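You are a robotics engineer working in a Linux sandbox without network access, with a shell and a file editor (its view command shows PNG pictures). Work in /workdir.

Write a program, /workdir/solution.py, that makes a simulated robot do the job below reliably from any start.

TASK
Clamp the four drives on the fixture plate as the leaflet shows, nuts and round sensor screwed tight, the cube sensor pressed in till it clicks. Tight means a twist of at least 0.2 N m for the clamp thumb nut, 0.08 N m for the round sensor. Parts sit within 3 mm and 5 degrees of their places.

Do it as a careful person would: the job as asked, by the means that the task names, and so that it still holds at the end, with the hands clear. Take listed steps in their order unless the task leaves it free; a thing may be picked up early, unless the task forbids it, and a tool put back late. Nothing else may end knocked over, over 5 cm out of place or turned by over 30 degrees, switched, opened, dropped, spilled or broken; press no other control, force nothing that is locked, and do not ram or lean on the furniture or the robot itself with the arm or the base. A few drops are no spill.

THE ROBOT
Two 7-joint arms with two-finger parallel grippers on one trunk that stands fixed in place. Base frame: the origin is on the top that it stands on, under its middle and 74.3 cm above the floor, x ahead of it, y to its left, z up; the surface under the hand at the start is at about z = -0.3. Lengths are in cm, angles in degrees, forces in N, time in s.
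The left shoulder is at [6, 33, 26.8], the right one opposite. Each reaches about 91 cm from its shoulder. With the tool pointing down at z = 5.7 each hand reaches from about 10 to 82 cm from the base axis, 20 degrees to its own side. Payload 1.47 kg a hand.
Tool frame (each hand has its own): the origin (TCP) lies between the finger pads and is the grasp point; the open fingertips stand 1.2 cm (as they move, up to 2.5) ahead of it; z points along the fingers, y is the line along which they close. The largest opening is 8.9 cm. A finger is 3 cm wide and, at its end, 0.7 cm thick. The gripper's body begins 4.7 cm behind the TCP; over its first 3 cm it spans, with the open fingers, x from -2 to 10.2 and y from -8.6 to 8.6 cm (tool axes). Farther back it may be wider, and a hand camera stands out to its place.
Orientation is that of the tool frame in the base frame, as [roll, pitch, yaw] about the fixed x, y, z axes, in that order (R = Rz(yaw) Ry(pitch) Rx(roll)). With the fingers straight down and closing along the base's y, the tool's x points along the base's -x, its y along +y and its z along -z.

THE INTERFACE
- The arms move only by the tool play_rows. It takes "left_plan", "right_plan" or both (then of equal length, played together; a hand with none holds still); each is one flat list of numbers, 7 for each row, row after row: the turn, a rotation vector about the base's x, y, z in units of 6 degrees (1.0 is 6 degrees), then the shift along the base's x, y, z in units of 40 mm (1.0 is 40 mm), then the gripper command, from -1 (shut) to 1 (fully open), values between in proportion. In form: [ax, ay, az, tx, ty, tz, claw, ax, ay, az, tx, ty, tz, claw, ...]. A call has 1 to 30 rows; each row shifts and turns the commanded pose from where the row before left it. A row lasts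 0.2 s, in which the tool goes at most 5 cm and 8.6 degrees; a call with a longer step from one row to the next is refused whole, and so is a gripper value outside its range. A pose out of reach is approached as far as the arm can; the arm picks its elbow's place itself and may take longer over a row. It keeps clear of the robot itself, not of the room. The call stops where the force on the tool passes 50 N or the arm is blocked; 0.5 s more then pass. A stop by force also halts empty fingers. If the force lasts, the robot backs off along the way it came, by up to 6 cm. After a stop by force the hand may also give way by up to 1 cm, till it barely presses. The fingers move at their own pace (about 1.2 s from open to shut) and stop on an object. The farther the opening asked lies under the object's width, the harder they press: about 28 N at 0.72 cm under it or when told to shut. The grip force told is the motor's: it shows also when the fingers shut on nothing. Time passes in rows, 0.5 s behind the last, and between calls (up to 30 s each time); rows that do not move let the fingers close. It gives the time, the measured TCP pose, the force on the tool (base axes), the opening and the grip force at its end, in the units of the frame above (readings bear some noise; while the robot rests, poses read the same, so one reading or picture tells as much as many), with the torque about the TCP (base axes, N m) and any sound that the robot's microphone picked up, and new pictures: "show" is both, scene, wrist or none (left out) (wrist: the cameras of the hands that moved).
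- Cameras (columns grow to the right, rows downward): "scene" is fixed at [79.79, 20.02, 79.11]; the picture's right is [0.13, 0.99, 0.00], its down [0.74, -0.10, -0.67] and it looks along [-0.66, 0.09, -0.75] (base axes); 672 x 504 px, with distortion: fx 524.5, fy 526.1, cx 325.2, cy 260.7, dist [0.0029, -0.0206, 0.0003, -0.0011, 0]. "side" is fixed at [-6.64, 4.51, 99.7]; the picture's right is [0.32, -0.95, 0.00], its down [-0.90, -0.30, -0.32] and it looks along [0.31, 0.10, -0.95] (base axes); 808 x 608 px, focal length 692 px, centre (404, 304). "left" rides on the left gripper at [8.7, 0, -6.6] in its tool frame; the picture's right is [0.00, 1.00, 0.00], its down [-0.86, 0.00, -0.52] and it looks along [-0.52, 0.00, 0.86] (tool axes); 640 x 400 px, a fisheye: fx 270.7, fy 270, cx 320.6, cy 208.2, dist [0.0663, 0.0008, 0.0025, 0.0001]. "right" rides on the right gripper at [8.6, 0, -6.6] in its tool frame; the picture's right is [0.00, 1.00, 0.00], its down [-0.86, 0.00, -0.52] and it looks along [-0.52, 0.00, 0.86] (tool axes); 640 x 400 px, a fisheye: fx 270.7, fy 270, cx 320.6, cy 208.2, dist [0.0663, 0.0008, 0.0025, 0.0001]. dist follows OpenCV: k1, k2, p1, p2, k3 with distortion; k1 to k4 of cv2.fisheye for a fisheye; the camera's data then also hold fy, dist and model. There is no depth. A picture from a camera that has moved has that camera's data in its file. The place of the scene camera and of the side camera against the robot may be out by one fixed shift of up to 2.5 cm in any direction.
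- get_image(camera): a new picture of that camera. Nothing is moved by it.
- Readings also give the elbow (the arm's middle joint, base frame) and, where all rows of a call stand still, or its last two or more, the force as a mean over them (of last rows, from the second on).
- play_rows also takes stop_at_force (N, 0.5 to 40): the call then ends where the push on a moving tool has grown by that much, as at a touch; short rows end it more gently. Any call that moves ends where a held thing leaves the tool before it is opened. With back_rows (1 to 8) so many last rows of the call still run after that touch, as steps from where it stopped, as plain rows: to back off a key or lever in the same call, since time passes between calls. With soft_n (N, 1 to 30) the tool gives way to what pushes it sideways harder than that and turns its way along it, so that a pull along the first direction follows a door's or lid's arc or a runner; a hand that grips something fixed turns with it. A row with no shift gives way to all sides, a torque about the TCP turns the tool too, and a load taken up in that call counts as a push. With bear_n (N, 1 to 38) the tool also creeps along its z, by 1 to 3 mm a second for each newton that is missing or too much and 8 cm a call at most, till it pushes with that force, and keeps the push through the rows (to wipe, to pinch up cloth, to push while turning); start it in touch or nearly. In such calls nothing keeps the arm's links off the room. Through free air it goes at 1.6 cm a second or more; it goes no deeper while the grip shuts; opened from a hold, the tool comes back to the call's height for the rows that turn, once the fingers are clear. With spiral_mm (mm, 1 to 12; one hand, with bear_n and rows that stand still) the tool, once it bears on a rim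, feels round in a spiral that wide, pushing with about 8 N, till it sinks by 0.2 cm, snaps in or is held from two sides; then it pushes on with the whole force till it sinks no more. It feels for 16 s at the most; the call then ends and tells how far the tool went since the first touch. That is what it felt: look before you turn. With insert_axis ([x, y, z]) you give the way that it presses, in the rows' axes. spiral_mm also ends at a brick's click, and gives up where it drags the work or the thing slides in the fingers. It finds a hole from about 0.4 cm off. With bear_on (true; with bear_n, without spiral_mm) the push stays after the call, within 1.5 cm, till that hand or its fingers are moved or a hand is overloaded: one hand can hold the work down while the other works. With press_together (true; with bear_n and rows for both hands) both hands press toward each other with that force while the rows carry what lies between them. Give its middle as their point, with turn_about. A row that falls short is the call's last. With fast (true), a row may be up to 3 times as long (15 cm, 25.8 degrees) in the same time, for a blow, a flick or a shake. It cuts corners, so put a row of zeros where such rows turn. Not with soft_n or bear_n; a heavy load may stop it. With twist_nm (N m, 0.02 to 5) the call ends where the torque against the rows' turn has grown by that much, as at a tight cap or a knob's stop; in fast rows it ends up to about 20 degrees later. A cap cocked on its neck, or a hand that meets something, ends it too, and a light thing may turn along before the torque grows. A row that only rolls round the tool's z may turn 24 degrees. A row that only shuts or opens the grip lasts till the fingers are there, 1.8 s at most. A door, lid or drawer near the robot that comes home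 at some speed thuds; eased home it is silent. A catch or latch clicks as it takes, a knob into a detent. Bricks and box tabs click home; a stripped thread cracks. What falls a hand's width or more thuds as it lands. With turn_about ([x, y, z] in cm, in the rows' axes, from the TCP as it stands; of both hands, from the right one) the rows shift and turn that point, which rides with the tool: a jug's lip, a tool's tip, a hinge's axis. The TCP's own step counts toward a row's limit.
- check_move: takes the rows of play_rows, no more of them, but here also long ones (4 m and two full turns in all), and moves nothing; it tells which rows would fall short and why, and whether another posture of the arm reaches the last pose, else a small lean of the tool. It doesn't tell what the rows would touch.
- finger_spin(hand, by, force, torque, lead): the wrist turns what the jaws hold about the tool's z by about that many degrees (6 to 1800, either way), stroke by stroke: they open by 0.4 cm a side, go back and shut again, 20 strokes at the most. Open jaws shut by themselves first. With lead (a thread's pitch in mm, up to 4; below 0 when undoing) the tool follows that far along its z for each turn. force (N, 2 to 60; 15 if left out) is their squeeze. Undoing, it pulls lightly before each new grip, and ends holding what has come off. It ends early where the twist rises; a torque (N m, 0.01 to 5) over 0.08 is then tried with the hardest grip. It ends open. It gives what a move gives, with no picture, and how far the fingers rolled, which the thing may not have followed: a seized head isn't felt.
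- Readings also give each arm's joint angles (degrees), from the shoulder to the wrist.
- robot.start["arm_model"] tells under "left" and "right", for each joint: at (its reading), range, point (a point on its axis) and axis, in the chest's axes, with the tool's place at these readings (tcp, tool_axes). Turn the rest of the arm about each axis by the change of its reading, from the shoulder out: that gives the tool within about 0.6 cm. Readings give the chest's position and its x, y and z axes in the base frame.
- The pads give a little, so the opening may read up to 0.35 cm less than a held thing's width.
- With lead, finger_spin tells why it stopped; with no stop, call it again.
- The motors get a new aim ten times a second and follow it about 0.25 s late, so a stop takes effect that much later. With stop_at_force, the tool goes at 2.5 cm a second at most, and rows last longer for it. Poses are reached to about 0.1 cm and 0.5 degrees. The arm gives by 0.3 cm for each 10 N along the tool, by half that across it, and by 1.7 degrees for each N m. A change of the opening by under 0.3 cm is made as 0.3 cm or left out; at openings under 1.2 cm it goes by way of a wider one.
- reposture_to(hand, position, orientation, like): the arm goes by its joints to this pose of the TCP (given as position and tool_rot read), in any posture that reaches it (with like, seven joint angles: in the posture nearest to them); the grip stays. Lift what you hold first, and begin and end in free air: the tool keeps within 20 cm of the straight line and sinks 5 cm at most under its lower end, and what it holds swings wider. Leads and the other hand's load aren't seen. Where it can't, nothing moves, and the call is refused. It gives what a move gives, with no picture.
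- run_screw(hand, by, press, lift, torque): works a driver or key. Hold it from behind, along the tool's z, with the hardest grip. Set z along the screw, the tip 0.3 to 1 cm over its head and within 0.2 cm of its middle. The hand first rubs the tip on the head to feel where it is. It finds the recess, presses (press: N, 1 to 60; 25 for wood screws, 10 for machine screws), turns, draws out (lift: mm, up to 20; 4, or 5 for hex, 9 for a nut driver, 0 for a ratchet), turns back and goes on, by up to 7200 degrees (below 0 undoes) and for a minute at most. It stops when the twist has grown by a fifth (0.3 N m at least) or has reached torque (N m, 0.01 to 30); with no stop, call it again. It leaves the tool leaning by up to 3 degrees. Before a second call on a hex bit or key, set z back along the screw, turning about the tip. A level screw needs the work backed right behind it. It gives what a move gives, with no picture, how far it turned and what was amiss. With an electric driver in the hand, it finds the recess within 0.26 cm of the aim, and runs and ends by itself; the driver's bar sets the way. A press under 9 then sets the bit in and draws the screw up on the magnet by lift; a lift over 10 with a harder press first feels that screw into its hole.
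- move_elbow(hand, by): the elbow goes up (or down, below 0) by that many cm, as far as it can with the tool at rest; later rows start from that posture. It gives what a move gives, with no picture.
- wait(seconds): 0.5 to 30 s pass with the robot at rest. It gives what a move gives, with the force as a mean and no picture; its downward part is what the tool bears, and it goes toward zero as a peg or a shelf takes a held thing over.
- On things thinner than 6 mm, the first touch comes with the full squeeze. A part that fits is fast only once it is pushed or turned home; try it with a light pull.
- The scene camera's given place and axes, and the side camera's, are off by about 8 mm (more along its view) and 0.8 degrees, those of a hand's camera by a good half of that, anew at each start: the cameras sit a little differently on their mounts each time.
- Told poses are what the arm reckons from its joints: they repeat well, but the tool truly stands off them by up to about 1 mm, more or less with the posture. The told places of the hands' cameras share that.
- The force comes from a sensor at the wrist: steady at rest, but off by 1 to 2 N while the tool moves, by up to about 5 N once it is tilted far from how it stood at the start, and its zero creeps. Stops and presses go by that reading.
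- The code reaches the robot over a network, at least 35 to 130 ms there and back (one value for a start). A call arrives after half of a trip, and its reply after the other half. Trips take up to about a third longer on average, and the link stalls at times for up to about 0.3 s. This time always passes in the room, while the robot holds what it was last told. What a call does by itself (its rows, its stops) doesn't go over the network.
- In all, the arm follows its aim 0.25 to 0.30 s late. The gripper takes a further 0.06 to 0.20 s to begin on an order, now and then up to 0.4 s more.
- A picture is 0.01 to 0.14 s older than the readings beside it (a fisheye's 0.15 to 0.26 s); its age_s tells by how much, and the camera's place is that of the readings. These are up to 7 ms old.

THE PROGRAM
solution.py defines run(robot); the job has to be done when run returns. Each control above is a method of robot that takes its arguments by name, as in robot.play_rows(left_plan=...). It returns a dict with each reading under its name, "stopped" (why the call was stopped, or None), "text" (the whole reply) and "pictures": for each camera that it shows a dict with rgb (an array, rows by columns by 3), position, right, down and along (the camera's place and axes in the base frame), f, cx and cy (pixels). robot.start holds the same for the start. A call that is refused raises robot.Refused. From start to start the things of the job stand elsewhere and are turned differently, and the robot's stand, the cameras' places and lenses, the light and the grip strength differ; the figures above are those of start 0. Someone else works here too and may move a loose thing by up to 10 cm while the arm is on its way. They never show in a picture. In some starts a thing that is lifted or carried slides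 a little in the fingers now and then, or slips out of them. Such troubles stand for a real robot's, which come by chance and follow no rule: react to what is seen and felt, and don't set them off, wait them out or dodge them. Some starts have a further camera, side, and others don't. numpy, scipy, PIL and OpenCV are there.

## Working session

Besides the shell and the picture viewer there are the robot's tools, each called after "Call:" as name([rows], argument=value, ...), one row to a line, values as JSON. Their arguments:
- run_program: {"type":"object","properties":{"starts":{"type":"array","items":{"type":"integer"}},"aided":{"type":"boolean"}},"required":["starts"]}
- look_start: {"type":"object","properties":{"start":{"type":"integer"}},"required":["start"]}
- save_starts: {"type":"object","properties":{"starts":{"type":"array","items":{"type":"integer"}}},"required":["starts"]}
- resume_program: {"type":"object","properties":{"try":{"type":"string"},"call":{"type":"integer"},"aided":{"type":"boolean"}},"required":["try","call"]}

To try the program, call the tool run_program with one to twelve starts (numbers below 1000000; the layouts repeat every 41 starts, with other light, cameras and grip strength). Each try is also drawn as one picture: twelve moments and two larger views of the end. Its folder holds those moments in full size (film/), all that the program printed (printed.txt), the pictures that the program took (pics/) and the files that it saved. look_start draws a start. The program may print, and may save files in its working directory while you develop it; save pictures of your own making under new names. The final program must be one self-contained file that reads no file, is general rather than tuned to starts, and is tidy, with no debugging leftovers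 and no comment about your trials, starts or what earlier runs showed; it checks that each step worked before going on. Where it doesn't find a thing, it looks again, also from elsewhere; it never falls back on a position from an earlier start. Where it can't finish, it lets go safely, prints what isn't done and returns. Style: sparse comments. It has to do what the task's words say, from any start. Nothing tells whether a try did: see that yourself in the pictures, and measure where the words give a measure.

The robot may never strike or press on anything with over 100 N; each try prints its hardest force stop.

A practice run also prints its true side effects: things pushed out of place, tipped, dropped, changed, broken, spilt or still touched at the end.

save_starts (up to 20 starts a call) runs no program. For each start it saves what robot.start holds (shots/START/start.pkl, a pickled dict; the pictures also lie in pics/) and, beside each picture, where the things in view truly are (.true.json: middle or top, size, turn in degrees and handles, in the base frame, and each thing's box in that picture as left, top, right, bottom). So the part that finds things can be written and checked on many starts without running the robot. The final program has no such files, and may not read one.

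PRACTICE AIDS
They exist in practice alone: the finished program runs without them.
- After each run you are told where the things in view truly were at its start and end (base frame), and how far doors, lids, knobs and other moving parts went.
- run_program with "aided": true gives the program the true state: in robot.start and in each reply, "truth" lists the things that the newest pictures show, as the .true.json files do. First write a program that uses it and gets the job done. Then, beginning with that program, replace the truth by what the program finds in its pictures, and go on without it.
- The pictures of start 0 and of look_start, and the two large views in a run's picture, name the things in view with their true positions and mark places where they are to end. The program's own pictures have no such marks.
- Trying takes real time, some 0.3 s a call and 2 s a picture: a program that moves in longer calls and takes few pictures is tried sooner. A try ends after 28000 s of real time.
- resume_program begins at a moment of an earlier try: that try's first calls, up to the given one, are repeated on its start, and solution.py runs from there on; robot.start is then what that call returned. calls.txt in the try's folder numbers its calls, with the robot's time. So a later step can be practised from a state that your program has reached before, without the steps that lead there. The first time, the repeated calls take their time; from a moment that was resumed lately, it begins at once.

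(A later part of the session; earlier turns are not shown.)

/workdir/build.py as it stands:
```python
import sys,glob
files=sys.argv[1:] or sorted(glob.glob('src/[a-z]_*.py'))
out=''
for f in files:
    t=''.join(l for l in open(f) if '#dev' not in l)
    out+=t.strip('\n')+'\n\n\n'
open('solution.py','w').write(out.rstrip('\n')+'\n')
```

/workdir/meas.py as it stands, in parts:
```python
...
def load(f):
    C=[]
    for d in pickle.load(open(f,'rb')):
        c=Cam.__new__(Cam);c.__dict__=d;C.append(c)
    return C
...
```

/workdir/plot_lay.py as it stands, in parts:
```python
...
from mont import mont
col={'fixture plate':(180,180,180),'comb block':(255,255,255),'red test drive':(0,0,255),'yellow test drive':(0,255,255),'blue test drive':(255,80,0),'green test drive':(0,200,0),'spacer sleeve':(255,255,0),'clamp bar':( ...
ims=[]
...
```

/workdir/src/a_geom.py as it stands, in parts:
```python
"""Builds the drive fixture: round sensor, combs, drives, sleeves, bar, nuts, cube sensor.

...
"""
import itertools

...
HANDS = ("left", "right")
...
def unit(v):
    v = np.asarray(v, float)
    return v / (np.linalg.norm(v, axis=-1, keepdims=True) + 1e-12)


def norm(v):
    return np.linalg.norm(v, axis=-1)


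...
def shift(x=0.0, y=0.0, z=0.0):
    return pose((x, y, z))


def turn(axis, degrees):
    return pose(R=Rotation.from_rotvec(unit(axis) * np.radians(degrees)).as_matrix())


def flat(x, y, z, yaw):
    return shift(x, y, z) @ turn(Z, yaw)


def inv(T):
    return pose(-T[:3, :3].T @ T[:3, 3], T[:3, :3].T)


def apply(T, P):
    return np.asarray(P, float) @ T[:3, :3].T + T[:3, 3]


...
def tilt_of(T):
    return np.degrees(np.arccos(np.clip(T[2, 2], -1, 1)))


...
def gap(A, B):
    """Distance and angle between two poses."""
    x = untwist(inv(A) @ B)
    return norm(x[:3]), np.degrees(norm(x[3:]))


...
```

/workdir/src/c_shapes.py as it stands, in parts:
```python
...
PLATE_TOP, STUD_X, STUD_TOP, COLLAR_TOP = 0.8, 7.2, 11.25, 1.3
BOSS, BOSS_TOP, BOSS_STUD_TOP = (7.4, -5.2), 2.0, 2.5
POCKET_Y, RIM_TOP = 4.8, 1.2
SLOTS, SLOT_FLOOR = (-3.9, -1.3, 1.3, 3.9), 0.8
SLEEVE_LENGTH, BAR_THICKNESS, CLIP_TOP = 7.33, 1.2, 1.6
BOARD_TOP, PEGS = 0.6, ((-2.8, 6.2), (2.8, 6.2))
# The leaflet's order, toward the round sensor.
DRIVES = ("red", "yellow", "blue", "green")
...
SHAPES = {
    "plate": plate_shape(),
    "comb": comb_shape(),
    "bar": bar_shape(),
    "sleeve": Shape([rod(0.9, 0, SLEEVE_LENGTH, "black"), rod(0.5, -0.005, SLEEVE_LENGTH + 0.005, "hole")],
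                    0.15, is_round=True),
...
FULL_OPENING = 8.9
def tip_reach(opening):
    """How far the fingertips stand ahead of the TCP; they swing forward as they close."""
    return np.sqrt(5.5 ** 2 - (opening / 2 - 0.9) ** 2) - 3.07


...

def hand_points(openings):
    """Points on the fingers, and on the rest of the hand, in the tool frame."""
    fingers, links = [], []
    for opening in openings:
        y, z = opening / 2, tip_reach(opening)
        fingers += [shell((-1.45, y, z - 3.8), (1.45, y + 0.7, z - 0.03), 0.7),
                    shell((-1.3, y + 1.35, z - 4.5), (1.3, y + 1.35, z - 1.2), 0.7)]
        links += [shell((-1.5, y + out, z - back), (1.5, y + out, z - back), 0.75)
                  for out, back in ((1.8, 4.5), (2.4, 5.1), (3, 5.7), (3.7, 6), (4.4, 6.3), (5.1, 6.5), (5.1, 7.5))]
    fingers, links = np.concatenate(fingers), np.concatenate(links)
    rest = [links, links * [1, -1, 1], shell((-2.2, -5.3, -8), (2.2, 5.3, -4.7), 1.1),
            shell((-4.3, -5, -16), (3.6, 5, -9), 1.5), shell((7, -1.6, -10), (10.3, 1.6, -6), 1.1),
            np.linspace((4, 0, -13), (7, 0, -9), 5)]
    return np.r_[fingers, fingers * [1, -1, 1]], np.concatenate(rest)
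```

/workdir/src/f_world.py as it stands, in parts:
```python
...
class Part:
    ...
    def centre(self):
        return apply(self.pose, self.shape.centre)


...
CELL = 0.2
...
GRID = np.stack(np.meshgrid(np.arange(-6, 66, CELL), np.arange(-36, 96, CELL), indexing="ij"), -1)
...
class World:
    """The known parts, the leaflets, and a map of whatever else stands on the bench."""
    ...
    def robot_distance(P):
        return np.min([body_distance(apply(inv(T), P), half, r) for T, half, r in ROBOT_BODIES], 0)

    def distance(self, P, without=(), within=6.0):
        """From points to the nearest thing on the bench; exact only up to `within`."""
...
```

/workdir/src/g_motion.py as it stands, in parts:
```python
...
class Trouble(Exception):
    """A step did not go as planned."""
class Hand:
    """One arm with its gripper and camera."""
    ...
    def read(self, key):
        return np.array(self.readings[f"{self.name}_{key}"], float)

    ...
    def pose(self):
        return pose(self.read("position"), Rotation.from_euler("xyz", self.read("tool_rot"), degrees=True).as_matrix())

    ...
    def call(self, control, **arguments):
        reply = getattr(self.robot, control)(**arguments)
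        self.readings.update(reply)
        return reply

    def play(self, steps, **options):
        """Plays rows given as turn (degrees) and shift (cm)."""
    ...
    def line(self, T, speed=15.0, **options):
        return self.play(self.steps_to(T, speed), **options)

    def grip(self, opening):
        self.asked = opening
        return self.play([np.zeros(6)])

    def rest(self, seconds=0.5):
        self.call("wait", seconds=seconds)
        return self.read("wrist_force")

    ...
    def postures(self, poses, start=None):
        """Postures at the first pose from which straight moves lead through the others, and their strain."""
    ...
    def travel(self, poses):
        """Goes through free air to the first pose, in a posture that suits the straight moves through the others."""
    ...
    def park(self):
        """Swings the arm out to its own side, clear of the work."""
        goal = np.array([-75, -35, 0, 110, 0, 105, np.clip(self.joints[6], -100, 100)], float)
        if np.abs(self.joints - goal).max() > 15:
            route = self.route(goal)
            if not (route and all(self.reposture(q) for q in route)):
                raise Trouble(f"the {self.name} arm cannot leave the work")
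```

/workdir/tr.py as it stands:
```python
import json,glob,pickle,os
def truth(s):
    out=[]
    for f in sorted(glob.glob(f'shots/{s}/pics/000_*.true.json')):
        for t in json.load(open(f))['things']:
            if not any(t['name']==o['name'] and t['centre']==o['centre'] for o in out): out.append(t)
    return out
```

View /workdir/v/a.png

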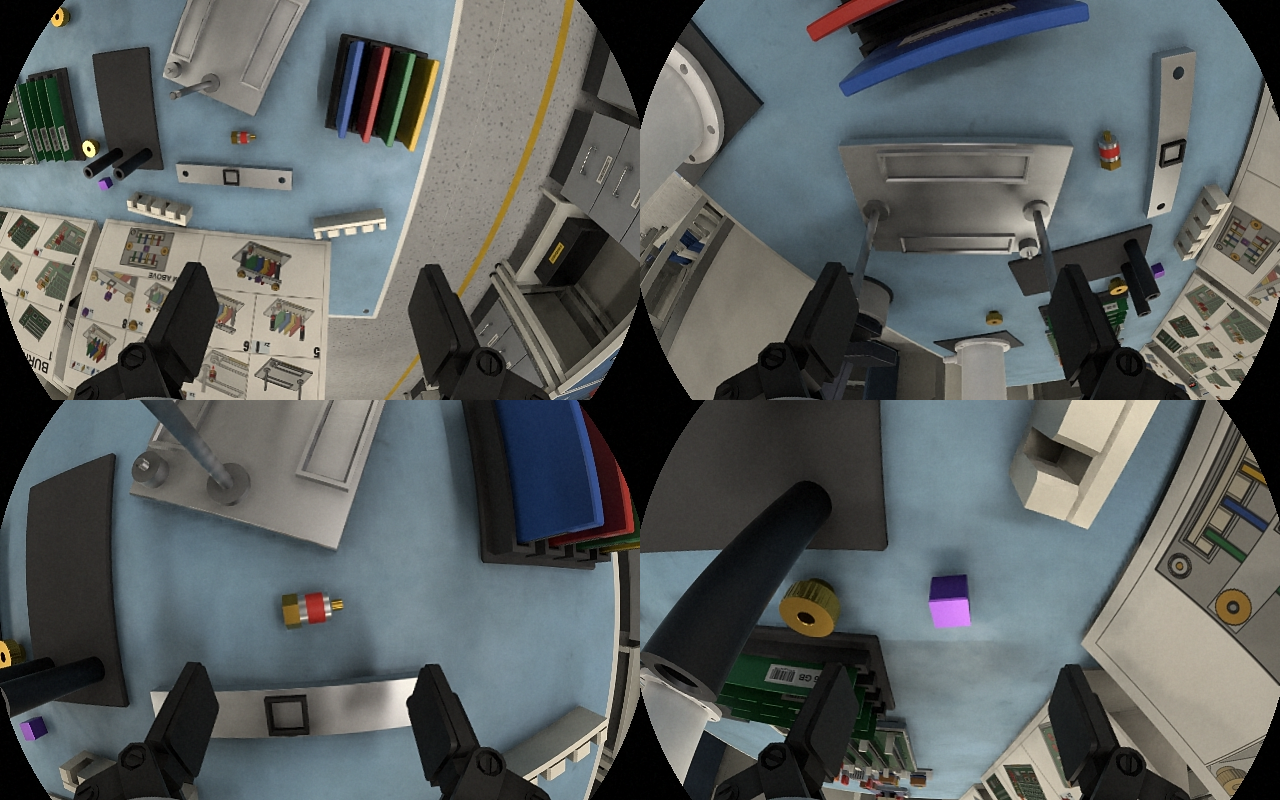

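```bash
cd /workdir && cat > src/k_grasps.py <<'EOF'
from g_motion import *  #dev


# ---------------------------------------------------------------- choosing grasps

CARRY_HEIGHT = 14.0


class Grasp:
    """A pose of the tool in a part's frame, given by where the fingertips end."""

    def __init__(self, tip, approach, closing, width, spare, cost):
        self.tool = pose(tip - approach * tip_reach(width), np.c_[np.cross(closing, approach), closing, approach])
        self.width, self.opening, self.cost = width, min(width + spare, FULL_OPENING), cost


# For upright parts: ways round, width, lowest height of the pads, spare opening, shifts along the pads, leans.
ANY_WAY = tuple(range(0, 360, 30))
HOLDS = {
    "comb": ((0, 180), 2.0, 1.1, (1.2, 0.7), (0, -2.6, 2.6), (0, -15, 15, -30, 30)),
    "bar": ((0, 180), 3.0, 0.25, (1.2, 0.7), (0, -2.5, 2.5), (0, -12, 12, -25, 25)),
    "sleeve": (ANY_WAY, 1.8, 4.6, (1.2,), (0,), (0, -20, 20)),
    "nut": (ANY_WAY, 2.66, 0.5, (1.2, 0.7), (0,), (0,)),
    "round": (ANY_WAY, 1.6, 1.0, (1.2,), (0,), (0,)),
    "cube": ((0, 90, 180, 270), 1.6, 0.65, (1.2,), (0,), (0,)),
    **dict.fromkeys(DRIVES, ((90, 270), 0.7, 4.7, (0.65,), (0, -2, 2), (0, -15, 15, -30, 30))),
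}


def upright_grasps(part):
    ways, width, floor, spares, offsets, leans = HOLDS[part.kind]
    for way, spare, offset, lean in itertools.product(ways, spares, offsets, np.radians(leans)):
        along, closing = turn(Z, way)[:3, :2].T
        yield Grasp(along * (offset + 0.7 * np.sin(lean)) + Z * (floor + 1.5 * abs(np.sin(lean))),
                    along * np.sin(lean) - Z * np.cos(lean), closing, width, spare,
                    1.2 * abs(offset) + 8 * abs(lean) + 3 * (spares[0] - spare))


def extent(shape, direction):
    reach = shape.corners @ direction
    return reach.min(), reach.max()


def turning_grasps(part, up, new_up):
    """Slanted grasps with which a part can be set down on another side."""
    (floor, top), (new_floor, new_top) = extent(part.shape, up), extent(part.shape, new_up)
    width = np.ptp(extent(part.shape, np.cross(up, new_up)))
    for side, slant, cost in ((1, 34, 0), (1, 27, 1.5), (-1, 56, 0.5), (-1, 63, 2)):
        s, c = np.sin(np.radians(slant)), np.cos(np.radians(slant))
        tip = (up * max(floor + 0.12 + 1.5 * s, (floor + top) / 2 - c, top - 3.5)
               + new_up * max(new_floor + 0.05 + 1.5 * c, (new_floor + new_top) / 2 - 1.5 * s - c))
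        yield Grasp(tip, -c * up - s * new_up, side * np.cross(new_up, up), width, 1.2, cost)


def raised(T, world, part=None, held=None):
    """The pose straight above at which the fingers, and what they hold, pass over everything."""
    lowest = T[2, 3] - 2.5 if part is None else apply(T @ held, part.shape.corners)[:, 2].min()
    return shift(z=max(world.level + CARRY_HEIGHT - lowest, 0)) @ T


def crowding(world, T, grasp, without):
    """How tight the hand sits between other things; infinite where it does not fit."""
    cost = 0.0
    for P, least, ample, lowest in zip(hand_points((grasp.width, grasp.opening)), (0.12, 0.45), (0.6, 1.5), (0.0, 0.7)):
        P = apply(T, P)
        room = min(world.distance(P, without, 2.0).min(), world.robot_distance(P[::3]).min() - 1)
        if room < least or P[:, 2].min() < world.level + lowest:
            return np.inf
        cost += 5 * max(0, 1 - room / ample) ** 2
    return cost


def choose(hands, part, grasps, goals, sweep=0):
    """The best hand, grasp and goal for bringing a part to one of the goals (pose, cost), or None."""
    world, options, known = hands[0].world, [], {}
    swings = [turn(Z, a) for a in np.linspace(-sweep, sweep, 5 if sweep else 1)]
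    for grasp in grasps:
        cost = grasp.cost + crowding(world, part.pose @ grasp.tool, grasp, [part])
        if np.isfinite(cost):
            options += [(cost + extra + gap(part.pose, goal)[1] / 150 + 1.0 * i, hand, grasp, goal)
                        for goal, extra in goals for i, hand in enumerate(hands)]

    def once(measure, hand, grasp, T):
        key = (measure, hand, grasp.opening, *T.round(2).ravel())
        if key not in known:
            known[key] = measure(hand, grasp, T)
        return known[key]

    def strain(hand, grasp, T):
        return hand.postures([raised(T, world, part, inv(grasp.tool)), T])[1].min(initial=np.inf)

    def room(hand, grasp, T):
        return max(crowding(world, T @ swing, grasp, [part]) for swing in swings)

    best, least = None, np.inf
    for cost, hand, grasp, goal in sorted(options, key=lambda option: option[0]):
        for measure, user, where in ((strain, hand, part.pose), (room, None, goal), (strain, hand, goal)):
            if cost < least - 1:
                cost += once(measure, user, grasp, where @ grasp.tool)
        if cost < least - 1:
            best, least = (hand, grasp, goal), cost
    return best
EOF
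sed -i 's/^def hand_points(openings):/@functools.lru_cache(None)\ndef hand_points(openings):/' src/c_shapes.py
sed -i 's/^import itertools/import functools\nimport itertools/' src/a_geom.py
cat > dev_log.py <<'EOF'
import time as _time, pickle as _pickle
_call = Hand.call
DEV={'n':0,'data':[],'log':open('log.txt','w'),'t0':_time.time()}
def log(*a):
    print(*a,file=DEV['log'],flush=True)
def _logged(self, control, **a):
    DEV['n']+=1
    try: r=_call(self, control, **a)
    except self.robot.Refused as e:
        log('   REFUSED',control,e,np.round(a.get('like',0)),np.round(a.get('position',0),1)); raise
    if control not in('get_image',):
        L=self.readings;h=self.name
        known=('time_s','chest','left_','right_')
        extra=[l for l in r['text'].split('\n') if not l.startswith(known) and 'joints allow' not in l]
        o={k:v for k,v in a.items() if not k.endswith('plan') and k not in('position','orientation','like','hand','seconds')}
        n=len(a.get(h+'_plan',[]))//7
        if control!='wait' or extra or DEV.get('all'):
            log(f"   #{DEV['n']} {L['time_s']} {h[0]} {control[:6]}{n or ''} {o or ''} p{L[h+'_position']} r{L[h+'_tool_rot']} F{L[h+'_wrist_force']} T{L[h+'_wrist_torque']} w{L[h+'_gripper_width']}/{L[h+'_gripper_force']}".replace(', ',',').replace("'",''),
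              ('q'+str(np.round(L[h+'_joint angles']).astype(int).tolist()).replace(' ','')+' d%.0f'%np.abs(self.joints-a['like']).max()) if control=='reposture_to' else '',' | '.join(extra))
    else:
        c=a['camera']
        DEV['data'].append(dict(n=DEV['n'],tag=DEV.get('tag'),hand=self.name,camera=c,pic=r['pictures'][c],tool=self.pose,opening=self.opening,
             q={k.name:k.joints for k in (self,self.other)},truth=r.get('truth'),load=self.load and self.load.name,held=self.held,mount=self.mount,level=self.world.level,
             parts={p.name:(p.kind,None if p.pose is None else p.pose.copy()) for p in self.world.parts}))
    return r
Hand.call=_logged
def dump():
    _pickle.dump(DEV['data'],open('views.pkl','wb'))
EOF
cat > dev_truth.py <<'EOF'
TRUE_KINDS={'fixture plate':'plate','comb block':'comb','red test drive':'red','yellow test drive':'yellow','blue test drive':'blue','green test drive':'green',
 'spacer sleeve':'sleeve','clamp bar':'bar','clamp thumb nut':'nut','round sensor':'round','cube sensor':'cube','peg board':'board'}
def true_pose(t,cube_turn=0):
    k=TRUE_KINDS[t['name']];T=flat(*t['centre'],t['yaw'])
    if t['tilt']>45: T=T@(turn(X,t['tilt']) if k!='cube' else turn(Z,cube_turn)@turn(Y,t['tilt']))
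    return T@pose(-SHAPES[k].centre)
def true_world(things):
    W=World();n={}
    for t in things:
        k=TRUE_KINDS.get(t['name'])
        if k:
            n[k]=n.get(k,0)+1;p=Part(k,k+str(n[k]));p.pose=true_pose(t);W.parts.append(p)
            if k=='plate': W.level=t['foot_top_z'][0]
    P={p.name:p for p in W.parts}
    r=Part('rack','rack1');r.pose=P['red1'].pose@shift(-1.3,0,-.6);W.parts.append(r)
    occ=np.zeros(GRID.shape[:2],bool);W.leaflet=flat(52,0,0,0)
    for t in things:
        if t['name']=='drive fixture leaflet': W.leaflet=flat(*t['centre'][:2],0,t['yaw']+90)@shift(-t['size'][1]/2)
        elif t['name'] not in TRUE_KINDS and 'leaflet' not in t['name'] and 'drive' not in t['name']:
            L=(GRID-t['centre'][:2])@turn(Z,t['yaw'])[:2,:2];occ|=(np.abs(L)<np.array(t['size'][:2])/2+1).all(-1)
    L=apply(inv(P['board1'].pose),np.concatenate([GRID,GRID[...,:1]*0],-1));occ|=(L[...,0]>10)&(np.abs(L[...,1])<10)
    occ|=GRID[...,1]>max(42,max(p.pose[1,3] for p in W.parts)+3)
    W.clutter=ndimage.distance_transform_edt(~occ)*CELL
    return W
def seats(kind):
    if kind=='comb': return [flat(0,-POCKET_Y,PLATE_TOP,0),flat(0,POCKET_Y,PLATE_TOP,180)]
    if kind in DRIVES: return [shift(SLOTS[DRIVES.index(kind)],0,PLATE_TOP+SLOT_FLOOR)]
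    top=COLLAR_TOP+SLEEVE_LENGTH
    if kind=='sleeve': return [shift(x,0,COLLAR_TOP) for x in(-STUD_X,STUD_X)]
    if kind=='bar': return [shift(z=top)]
    if kind=='nut': return [shift(x,0,top+BAR_THICKNESS) for x in(-STUD_X,STUD_X)]
    if kind=='cube': return [shift(z=top+BAR_THICKNESS)]
    return [shift(*BOSS,BOSS_TOP)]
def ways(kind): return {'bar':(0,180),'cube':(0,90,180,270),'nut':ANY_WAY,'round':range(0,360,15),'sleeve':ANY_WAY}.get(kind,(0,))
def spots(W,part):
    P=np.array([(x,y,W.level+.3) for x in np.arange(18,48,1.5) for y in np.arange(-20,70,1.5)])
    d=np.minimum(np.minimum(W.distance(P,[part],10),W.robot_distance(P)-6),9);c=(9-d)*.6+norm(P-part.centre)/20;out=[]
    for i in np.argsort(c):
        if d[i]>3 and all(norm(P[i]-q)>5 for q,_ in out): out.append((P[i],c[i]))
    return out[:6]
EOF
cat > t3.py <<'EOF'
import sys,pickle,time;sys.path.insert(0,'src')
from k_grasps import *
exec(open('dev_truth.py').read())
import tr
class Rb: pass
for s in map(int,sys.argv[1:]):
    rb=Rb();rb.start=pickle.load(open(f'shots/{s}/start.pkl','rb'));R=dict(rb.start)
    try: W=true_world(tr.truth(s))
    except KeyError as e: print(s,'missing',e);continue
    H=[Hand(rb,h,R,W) for h in HANDS];H[0].other,H[1].other=H[1],H[0]
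    for h in HANDS: R[h+'_joint angles']=[-75,-35,0,110,0,105,0]
    P={p.name:p for p in W.parts};out=[];t0=time.time()
    for name in 'round1 comb1 comb2 red1 yellow1 blue1 green1 sleeve1 sleeve2 bar1 nut1 nut2 cube1'.split():
        if name not in P: out.append(name+'?');continue
        p=P[name]
        if tilt_of(p.pose)>45:
            up=unit(p.pose[2,:3]*[1,1,0])
            b=choose(H,p,list(turning_grasps(p,up,Z)),[(flat(*q[:2],W.level,y),c) for q,c in spots(W,p) for y in ANY_WAY])
            out.append('^'+(b[0].name[0]+'%.1f'%b[1].cost if b else 'NONE'));p.pose=b[2] if b else flat(*spots(W,p)[0][0][:2],W.level,0)
        S=P['plate1'].pose@seats(p.kind)[int(name[-1])-1]
        b=choose(H,p,list(upright_grasps(p)),[(S@turn(Z,y),0) for y in ways(p.kind)],40 if p.kind in('nut','round') else 0)
        out.append(name[:2]+':'+(b[0].name[0]+('%.1f'%b[1].cost if b[1].cost else '') if b else 'NONE'));p.pose=S
    print(s,' '.join(out),round(time.time()-t0),flush=True)
EOF
export OMP_NUM_THREADS=1; (python3 t3.py $(seq 0 2 40) > /tmp/a.txt 2>&1 & python3 t3.py $(seq 1 2 40) > /tmp/b.txt 2>&1; wait); sort -n /tmp/a.txt /tmp/b.txt
```

```text
0 ^l0.0 ro:NONE co:l2.1 co:l re:l4.2 ye:l4.2 bl:l4.2 gr:l4.2 sl:l sl:l ba:l1.7 nu:l nu:l ^l0.0 cu:l 6
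1 ^l0.0 ro:l co:l co:r re:l2.1 ye:l bl:r gr:l2.1 sl:l2.8 sl:l ba:l nu:l nu:r ^NONE cu:l 6
2 missing 'board1'
3 missing 'board1'
4 ^l1.5 ro:l co:NONE co:l1.5 re:l2.1 ye:l bl:l gr:l2.1 sl:l sl:l ba:l nu:l nu:l ^NONE cu:l 3
5 ^r1.5 ro:l co:l co:l re:l4.5 ye:l2.1 bl:l gr:l4.5 sl:r sl:l ba:l3.5 nu:NONE nu:l ^NONE cu:l 4
6 missing 'board1'
7 missing 'board1'
8 ^NONE ro:l co:l co:r re:l4.5 ye:l2.1 bl:l2.1 gr:l4.2 sl:l sl:l ba:l nu:NONE nu:NONE ^NONE cu:l 5
9 ^NONE ro:l co:r co:l re:l2.1 ye:l2.1 bl:l2.1 gr:l2.1 sl:r sl:l ba:NONE nu:NONE nu:l ^l0.5 cu:l 3
10 ^NONE ro:l co:l co:l re:l4.5 ye:l bl:r gr:l2.1 sl:l sl:l ba:l6.5 nu:NONE nu:l ^NONE cu:l 3
11 ^NONE ro:r co:l co:l2.1 re:l4.2 ye:l4.2 bl:r2.1 gr:l4.2 sl:l sl:l ba:l nu:l nu:l ^NONE cu:l 5
12 ^NONE ro:l co:l co:l re:l2.1 ye:l bl:r gr:l2.1 sl:l sl:r ba:l1.7 nu:l nu:NONE ^l0.0 cu:l 5
13 ^l0.0 ro:l co:l co:l re:l4.5 ye:l2.1 bl:l2.1 gr:l4.2 sl:l sl:l ba:l1.7 nu:l nu:l ^NONE cu:l 5
14 ^r0.0 ro:NONE co:l co:r re:l4.2 ye:l2.1 bl:l2.1 gr:l4.2 sl:l sl:l ba:l nu:l nu:NONE ^NONE cu:l 6
15 ^l0.5 ro:l co:l co:l re:l2.1 ye:l2.1 bl:l gr:l2.1 sl:l sl:l ba:l nu:l nu:l ^NONE cu:l 6
16 ^l1.5 ro:l co:l co:l re:l4.5 ye:l2.1 bl:r gr:l4.5 sl:l sl:l ba:l nu:NONE nu:NONE ^NONE cu:l 3
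17 ^NONE ro:r co:l co:NONE re:l4.2 ye:l4.2 bl:l4.2 gr:l4.2 sl:l sl:l ba:r1.7 nu:l nu:NONE ^l1.5 cu:l 5
18 missing 'board1'
19 ^NONE ro:r co:l co:r re:l4.2 ye:l2.1 bl:l2.1 gr:l4.2 sl:l sl:l ba:l6.5 nu:l nu:NONE ^NONE cu:l 4
20 ^NONE ro:l co:l co:l re:l2.1 ye:l2.1 bl:l2.1 gr:l2.1 sl:l sl:l ba:l nu:l nu:NONE ^NONE cu:l 5
21 ^NONE ro:r co:r co:l6.7 re:l2.1 ye:l bl:l gr:l2.1 sl:l sl:l2.8 ba:l nu:NONE nu:NONE ^l0.5 cu:l 7
22 missing 'board1'
23 ^r0.0 ro:l co:l co:l2.1 re:l2.1 ye:l2.1 bl:l2.1 gr:l2.1 sl:l sl:l ba:l1.5 nu:NONE nu:NONE ^NONE cu:l 4
24 missing 'board1'
25 ^NONE ro:l co:NONE co:l re:l2.1 ye:l2.1 bl:l gr:l2.1 sl:l sl:l ba:l1.5 nu:l nu:l ^l0.0 cu:l 3
26 ^NONE ro:l co:l co:l re:l4.2 ye:l4.2 bl:l gr:l4.2 sl:l sl:l ba:l nu:l nu:l ^NONE cu:l 4
27 ^NONE ro:l co:r2.1 co:l1.5 re:l2.1 ye:l bl:l gr:l4.2 sl:l sl:r ba:l nu:l nu:NONE ^l0.0 cu:l 6
28 ^NONE ro:r co:l co:l2.1 re:l2.1 ye:l bl:l gr:l2.1 sl:l sl:l ba:l nu:l nu:l ^NONE cu:l 8
29 missing 'board1'
30 ^NONE ro:r co:l co:l re:l2.1 ye:l2.1 bl:l2.1 gr:l4.5 sl:l sl:l ba:NONE nu:NONE nu:r ^NONE cu:l 4
31 ^l0.5 ro:l co:l co:l2.1 re:l2.1 ye:l bl:r gr:l2.1 sl:l sl:l ba:l nu:NONE nu:l ^l0.0 cu:l 3
32 missing 'board1'
33 ^l0.5 ro:l co:l co:l re:l2.1 ye:l bl:l gr:l4.2 sl:l sl:l ba:r nu:l nu:l ^l0.0 cu:l 6
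34 ^NONE ro:l co:r co:l re:l4.2 ye:l bl:l gr:l4.2 sl:r sl:l ba:l nu:l nu:NONE ^NONE cu:l 3
35 ^l1.5 ro:r co:l co:l re:l2.1 ye:l bl:l gr:l2.1 sl:l sl:l ba:l nu:l nu:l ^NONE cu:l 7
36 missing 'board1'
37 missing 'board1'
38 ^NONE ro:l co:l co:r re:l4.2 ye:l4.2 bl:l gr:l4.2 sl:l sl:l ba:NONE nu:l nu:l ^l0.0 cu:l 6
39 ^NONE ro:l co:l co:l re:l4.5 ye:l bl:r gr:l2.1 sl:l sl:l ba:NONE nu:NONE nu:NONE ^l0.0 cu:l 3
40 ^l1.5 ro:l co:l co:r re:l2.1 ye:l bl:r gr:l2.1 sl:l sl:r ba:l6.5 nu:NONE nu:l ^l0.0 cu:l 4
```

```bash
cd /workdir && python3 - <<'EOF'
import re
s=open('dev_truth.py').read()
s=s.replace("    r=Part('rack'","    if 'board1' not in P:\n        b=P['board1']=Part('board','board1');b.pose=pose((P['sleeve1'].pose[:3,3]+P['sleeve2'].pose[:3,3])/2,P['sleeve1'].pose[:3,:3])@shift(0,-6.2,-.6);W.parts.append(b)\n    r=Part('rack'")
open('dev_truth.py','w').write(s)
s=open('t3.py').read()
s=s.replace("class Rb: pass","""class Rb: pass
def why(p,G,goals):
    G=list(G);ok=[g for g in G if np.isfinite(crowding(W,p.pose@g.tool,g,[p]))]
    if not ok:
        best=(-9,)
        for g in G:
            r=[]
            for i,Pt in enumerate(hand_points((g.width,g.opening))):
                Pt=apply(p.pose@g.tool,Pt);m=(.12,.45)[i]
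                r+=[(W.distance(Pt,W.parts).min()-m,i,'wall/clutter'),(W.robot_distance(Pt).min()-1-m,i,'robot'),(Pt[:,2].min()-W.level-(0,.7)[i],i,'table')]
                r+=[(W.distance(Pt,[o for o in W.parts if o is not q]).min()-m+1e-3,i,q.name) for q in W.parts if q is not p]
            best=max(best,min(r))
        return 'NONE(pick %.2f %d %s)'%best
    if not goals: return 'NONE(nospot)'
    if not any(len(h.postures([raised(p.pose@g.tool,W,p,inv(g.tool)),p.pose@g.tool])[0]) for g in ok for h in H): return 'NONE(reach %s)'%p.centre[:2].round()
    return 'NONE(place)'""")
s=s.replace("b[1].cost if b else 'NONE'))","b[1].cost if b else why(p,turning_grasps(p,up,Z),spots(W,p))))").replace("else '') if b else 'NONE'))","else '') if b else why(p,upright_grasps(p),[1])))")
s=s.replace("' '.join(out)","' '.join(o for o in out if 'NONE' in o)")
open('t3.py','w').write(s)
EOF
export OMP_NUM_THREADS=1; (python3 t3.py $(seq 0 2 40) > /tmp/a.txt 2>&1 & python3 t3.py $(seq 1 2 40) > /tmp/b.txt 2>&1; wait); sort -n /tmp/a.txt /tmp/b.txt | sed 's/NONE//g'
```

```text
0 ro:(place) 6
1 ^(pick -0.32 1 wall/clutter) 5
2 ^(pick -1.18 1 sleeve2) 4
3 ^(pick -0.59 1 sleeve2) 4
4 co:(place) ^(pick -0.78 1 green1) 3
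5 nu:(pick -0.12 0 wall/clutter) ^(pick -0.12 0 wall/clutter) 4
6 ^(pick -0.45 1 wall/clutter) 5
7 ^(pick -0.07 1 nut1) 5
8 ^(pick -6.78 1 wall/clutter) nu:(pick -1.56 1 robot) nu:(pick -0.34 0 board1) ^(pick -0.31 1 nut1) 5
9 ^(pick -0.45 1 wall/clutter) ba:(pick -0.62 1 red1) nu:(pick -0.30 0 wall/clutter) 4
10 ^(pick -0.45 1 wall/clutter) nu:(pick -0.74 1 robot) ^(pick -0.37 0 board1) 3
11 ^(pick -0.36 0 board1) ^(pick -0.37 0 board1) 5
12 ^(pick -1.78 1 robot) nu:(pick -0.34 0 board1) 5
13 ^(pick -0.77 1 comb2) 5
14 ro:(place) nu:(pick -0.33 0 board1) ^(pick -4.23 1 robot) 6
15 ^(pick -2.46 1 robot) 6
16 nu:(pick -0.69 1 robot) nu:(pick -0.12 0 wall/clutter) ^(reach [15. 13.]) 3
17 ^(pick -0.76 1 plate1) co:(place) nu:(pick -1.59 1 robot) 5
18  5
19 ^(pick -5.22 1 wall/clutter) nu:(pick -0.34 0 board1) ^(pick -0.37 0 board1) 4
20 ^(pick -0.38 0 board1) nu:(pick -0.12 0 wall/clutter) ^(pick -4.00 1 wall/clutter) 5
21 ^(pick -0.41 1 nut2) nu:(pick -0.12 0 wall/clutter) nu:(pick -0.40 0 board1) 7
22 ro:(place) nu:(pick -2.69 1 robot) 7
23 nu:(pick -1.08 1 robot) nu:(pick -0.40 0 board1) ^(pick -0.77 1 yellow1) 4
24 ^(pick -0.57 1 wall/clutter) ^(pick -0.91 1 wall/clutter) 5
25 ^(pick -0.15 0 cube1) co:(pick -0.06 1 wall/clutter) 4
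26 ^(pick -0.38 0 board1) ^(pick -4.94 1 robot) 4
27 ^(pick -2.91 1 wall/clutter) nu:(pick -1.79 1 robot) 6
28 ^(pick -0.65 1 plate1) ^(pick -0.37 0 board1) 8
29 ^(pick -0.67 1 wall/clutter) nu:(pick -0.06 1 blue1) ^(pick -0.63 0 robot) 4
30 ^(pick -4.43 1 robot) ba:(pick -0.56 1 red1) nu:(pick -2.18 1 robot) ^(pick -4.08 1 wall/clutter) 4
31 nu:(pick -0.34 0 board1) 3
32 ^(pick -1.12 1 sleeve2) ba:(pick -0.59 1 green1) ^(pick -3.76 1 robot) 4
33  6
34 ^(pick -0.14 0 nut1) nu:(pick -0.99 1 robot) ^(pick -1.13 1 sleeve2) 3
35 ^(pick -0.96 1 nut2) 7
36 ^(pick -5.54 1 robot) 4
37  5
38 ^(pick -2.21 1 wall/clutter) ba:(pick -0.59 1 green1) 6
39 ^(pick -1.55 1 wall/clutter) ba:(pick -0.63 1 yellow1) nu:(pick -1.59 1 robot) nu:(pick -0.40 0 board1) 3
40 nu:(pick -0.34 0 board1) 4
```

```bash
cd /workdir && python3 - <<'EOF'
s=open('src/k_grasps.py').read()
s=s.replace('''def raised(T''','''def shifting_grasps(part, up):
    """Grasps that need only be good enough to carry a part, as it lies, to a better spot."""
    shape = part.shape
    first = X if abs(up[2]) > 0.5 else Z
    floor, top = extent(shape, up)
    for way in ANY_WAY if shape.is_round and abs(up[2]) > 0.5 else (0, 90, 180, 270):
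        along = apply(turn(up, way), first)
        closing = np.cross(up, along)
        sides, ends = extent(shape, closing), extent(shape, along)
        if np.ptp(sides) > 7.5:
            continue
        for depth, offset, lean in itertools.product((2.2, 0.9), (0, -1, 1), np.radians((0, -20, 20, -40, 40))):
            out = offset * np.clip(0.3 * np.ptp(ends), 1.0, 4.0)
            tip = (along * (np.mean(ends) + out + 0.7 * np.sin(lean)) + closing * np.mean(sides)
                   + up * (max(floor + 0.2, top - depth) + 1.5 * abs(np.sin(lean))))
            yield Grasp(tip, along * np.sin(lean) - up * np.cos(lean), closing, np.ptp(sides), 0.9,
                        2 * abs(offset) + 8 * abs(lean) + 2 * (depth < 1) + 3 * abs(closing[2]))


def raised(T''')
open('src/k_grasps.py','w').write(s)
EOF
cat > x3.py <<'EOF'
import traceback
def run(robot):
    try: main(robot)
    except Exception: log(traceback.format_exc());print(traceback.format_exc()[-600:])
    dump()
def main(robot):
    R=dict(robot.start);W=true_world(robot.start['truth']);H=[Hand(robot,h,R,W) for h in HANDS];H[0].other,H[1].other=H[1],H[0]
    P={p.name:p for p in W.parts}
    def see(h,p,tag):
        DEV['tag']=(p.name,tag);F=h.rest();r=h.call('get_image',camera=h.name)
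        here=apply(h.pose@h.held,p.shape.centre) if h.load else p.centre
        c=[t for t in r['truth'] if TRUE_KINDS.get(t['name'])==p.kind]
        t=min(c,key=lambda t:norm(t['centre']-here)) if c else None
        log(' see',p.name,tag,'F',F,'off',t and ((t['centre']-here).round(2),t['centre'],t['yaw'],t['tilt']))
        return np.array(t['centre'])-here if t else np.zeros(3)
    def settle(h,T):
        h.line(T);log(' miss',np.round(gap(h.pose,T),3));h.line(T);log(' miss',np.round(gap(h.pose,T),3))
    def move(p,plan,entry,keep=False):
        h,g,goal=plan;log('==',p.name,h.name,g.cost);H.sort(key=lambda k:k is not h)
        h.other.park();T=p.pose@g.tool;held=inv(g.tool)
        h.travel([raised(T,W,p,held),T]);h.grip(g.opening)
        d=see(h,p,'hover')
        if norm(d)>.3: log('MOVED');p.pose=pose(d)@p.pose;T=p.pose@g.tool
        h.line(shift(z=4)@T);see(h,p,'near')
        h.line(T,2.5,stop_at_force=6);see(h,p,'at')
        h.grip(0);h.load,h.held,p.pose=p,held,None;see(h,p,'shut')
        h.line(shift(z=2.5)@T,3);h.line(raised(T,W,p,held));d=see(h,p,'lifted')
        if norm(d)>3: raise Trouble('lost')
        T=goal@g.tool;h.travel([raised(T,W,p,held),T]);d=see(h,p,'carried')
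        if norm(d)>3: raise Trouble('lost')
        if norm(d)>.15: T=pose(-d)@T
        settle(h,shift(z=entry+.7)@T);see(h,p,'above')
        r=h.line(shift(z=-.2)@T,1.5,stop_at_force=4);see(h,p,'down');short=h.pose[2,3]-T[2,3];log(' short',round(short,2))
        if short>.2 and not keep:
            h.play([np.zeros(6)]*5,bear_n=10,spiral_mm=3);see(h,p,'spiral')
            h.line(shift(z=T[2,3]-.2-h.pose[2,3])@h.pose,1.5,stop_at_force=6);log(' short',round(h.pose[2,3]-T[2,3],2))
        if keep: keep(h,p,T)
        h.grip(g.opening);h.load=None;p.pose=goal;see(h,p,'open')
        h.line(shift(z=4)@h.pose,6);d=see(h,p,'left');p.pose=pose(d)@goal
        h.line(raised(h.pose,W));see(h,p,'high')
    def screw(torque,lead):
        def f(h,p,T):
            for i in range(4):
                r=h.call('finger_spin',hand=h.name,by=720 if i==0 else 1800,torque=torque,lead=lead);see(h,p,'spun');log(r['text'] if i==0 else '',[k for k in r if not k.startswith(HANDS)])
                if h.pose[2,3]-T[2,3]<.05 or r['stopped']: break
        return f
    def press(h,p,T):
        h.play([np.zeros(6)]*10,bear_n=15);see(h,p,'press15')
        h.play([np.zeros(6)]*10,bear_n=35);see(h,p,'press35')
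    for name in 'comb1 comb2 red1 yellow1 blue1 green1 sleeve1 sleeve2 bar1 nut1 nut2 cube1 round1'.split():
        p=P[name]
        for _ in range(2):
          if tilt_of(p.pose)>45:
            up=unit(p.pose[2,:3]*[1,1,0])
            b=choose(H,p,list(turning_grasps(p,up,Z)),[(flat(*q[:2],W.level,y),c) for q,c in spots(W,p) for y in ANY_WAY])
            b=b or choose(H,p,list(shifting_grasps(p,up)),[(flat(*q[:2],p.pose[2,3],y-np.degrees(np.arctan2(p.pose[1,2],p.pose[0,2])))@pose(R=p.pose[:3,:3]),c) for q,c in [((42,8),0)] for y in (90,)])
            move(p,b,0)
        S=P['plate1'].pose@seats(p.kind)[int(name[-1])-1]
        b=choose(H,p,list(upright_grasps(p)),[(S@turn(Z,y),0) for y in ways(p.kind)],40 if p.kind in('nut','round') else 0)
        move(p,b,{'comb':.4,'sleeve':10,'bar':2.7,'nut':1.5,'cube':.4,'round':.5}.get(p.kind,2.2),{'nut':screw(.3,1.25),'round':screw(.12,.8),'cube':press}.get(p.kind))
EOF
sed -i "s/'comb1 comb2 red1 yellow1 blue1 green1 sleeve1 sleeve2 bar1 nut1 nut2 cube1 round1'/'round1 comb1 comb2 red1 yellow1 blue1 green1 sleeve1 sleeve2 bar1 nut1 nut2 cube1'/" x3.py
python3 build.py src/[abcfgk]_*.py dev_log.py dev_truth.py x3.py; python3 -c "import solution"; rm -f log.txt
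```

```text
(no output)
```

Call:
run_program(starts=[1], aided=true)

```text
start 1: the program ran to its end; ended at 160 s after 133 calls; force stops 0; side effects: none; picture: runs/008_start1/film.png
truly, at the start (base frame, cm): fixture plate middle [22.4, 10.1, 5.2], turned -28.0 degrees; comb block middle [49.6, 24.7, 1.1], turned -80.0 degrees; comb block middle [47.0, -5.6, 1.1], turned 75.0 degrees; red test drive middle [30.0, 25.9, 3.7], turned -99.0 degrees; yellow test drive middle [30.8, 31.0, 3.7], turned -99.0 degrees; blue test drive middle [29.6, 23.3, 3.7], turned -99.0 degrees; green test drive middle [30.4, 28.5, 3.7], turned -99.0 degrees; spacer sleeve middle [37.9, -5.5, 3.9], turned -95.0 degrees; spacer sleeve middle [37.4, -11.1, 3.9], turned -95.0 degrees; clamp bar middle [41.9, 7.8, 0.4], turned -95.0 degrees; clamp thumb nut middle [35.9, -15.9, 0.6], turned -107.0 degrees; clamp thumb nut middle [15.5, -16.3, 0.6], turned 89.0 degrees; round sensor middle [36.3, 10.2, 0.4], turned 171.0 degrees; cube sensor middle [42.6, -16.2, 0.4], turned -84.0 degrees; drive fixture leaflet middle [61.5, 0.3, 12.9], turned -95.0 degrees; peg board middle [31.5, -7.7, 0.7], turned -95.0 degrees
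truly, at the end (base frame, cm): fixture plate middle [25.2, 11.1, 5.2], turned -47.0 degrees; comb block middle [17.8, 2.5, 0.6], turned -43.0 degrees; comb block middle [44.8, 0.8, 1.1], turned 76.0 degrees; red test drive middle [30.0, 25.9, 3.7], turned -99.0 degrees; yellow test drive middle [30.8, 31.0, 3.7], turned -99.0 degrees; blue test drive middle [29.6, 23.3, 3.7], turned -99.0 degrees; green test drive middle [30.4, 28.5, 3.7], turned -99.0 degrees; spacer sleeve middle [37.9, -5.5, 3.9], turned -95.0 degrees; spacer sleeve middle [37.4, -11.1, 3.9], turned -95.0 degrees; clamp bar middle [41.9, 7.8, 0.4], turned -95.0 degrees; clamp thumb nut middle [35.9, -15.9, 0.6], turned -107.0 degrees; clamp thumb nut middle [15.5, -16.3, 0.6], turned 89.0 degrees; round sensor middle [26.4, 2.2, 3.8], turned -171.0 degrees; cube sensor middle [42.6, -16.2, 0.4], turned -84.0 degrees; drive fixture leaflet middle [61.5, 0.3, 12.9], turned -95.0 degrees; peg board middle [31.5, -7.7, 0.7], turned -95.0 degrees
t):
  File "solution.py", line 854, in run
    try: main(robot)
         ~~~~^^^^^^^
  File "solution.py", line 911, in main
    move(p,b,{'comb':.4,'sleeve':10,'bar':2.7,'nut':1.5,'cube':.4,'round':.5}.get(p.kind,2.2),{'nut':screw(.3,1.25),'round':screw(.12,.8),'cube':press}.get(p.kind))
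    ~~~~^^^^^^^^^^^^^^^^^^^^^^^^^^^^^^^^^^^^^^^^^^^^^^^^^^^^^^^^^^^^^^^^^^^^^^^^^^^^^^^^^^^^^^^^^^^^^^^^^^^^^^^^^^^^^^^^^^^^^^^^^^^^^^^^^^^^^^^^^^^^^^^^^^^^^^^^^^^^
  File "solution.py", line 879, in move
    if norm(d)>3: raise Trouble('lost')
                  ^^^^^^^^^^^^^^^^^^^^^
<run_path>.Trouble: lost
```

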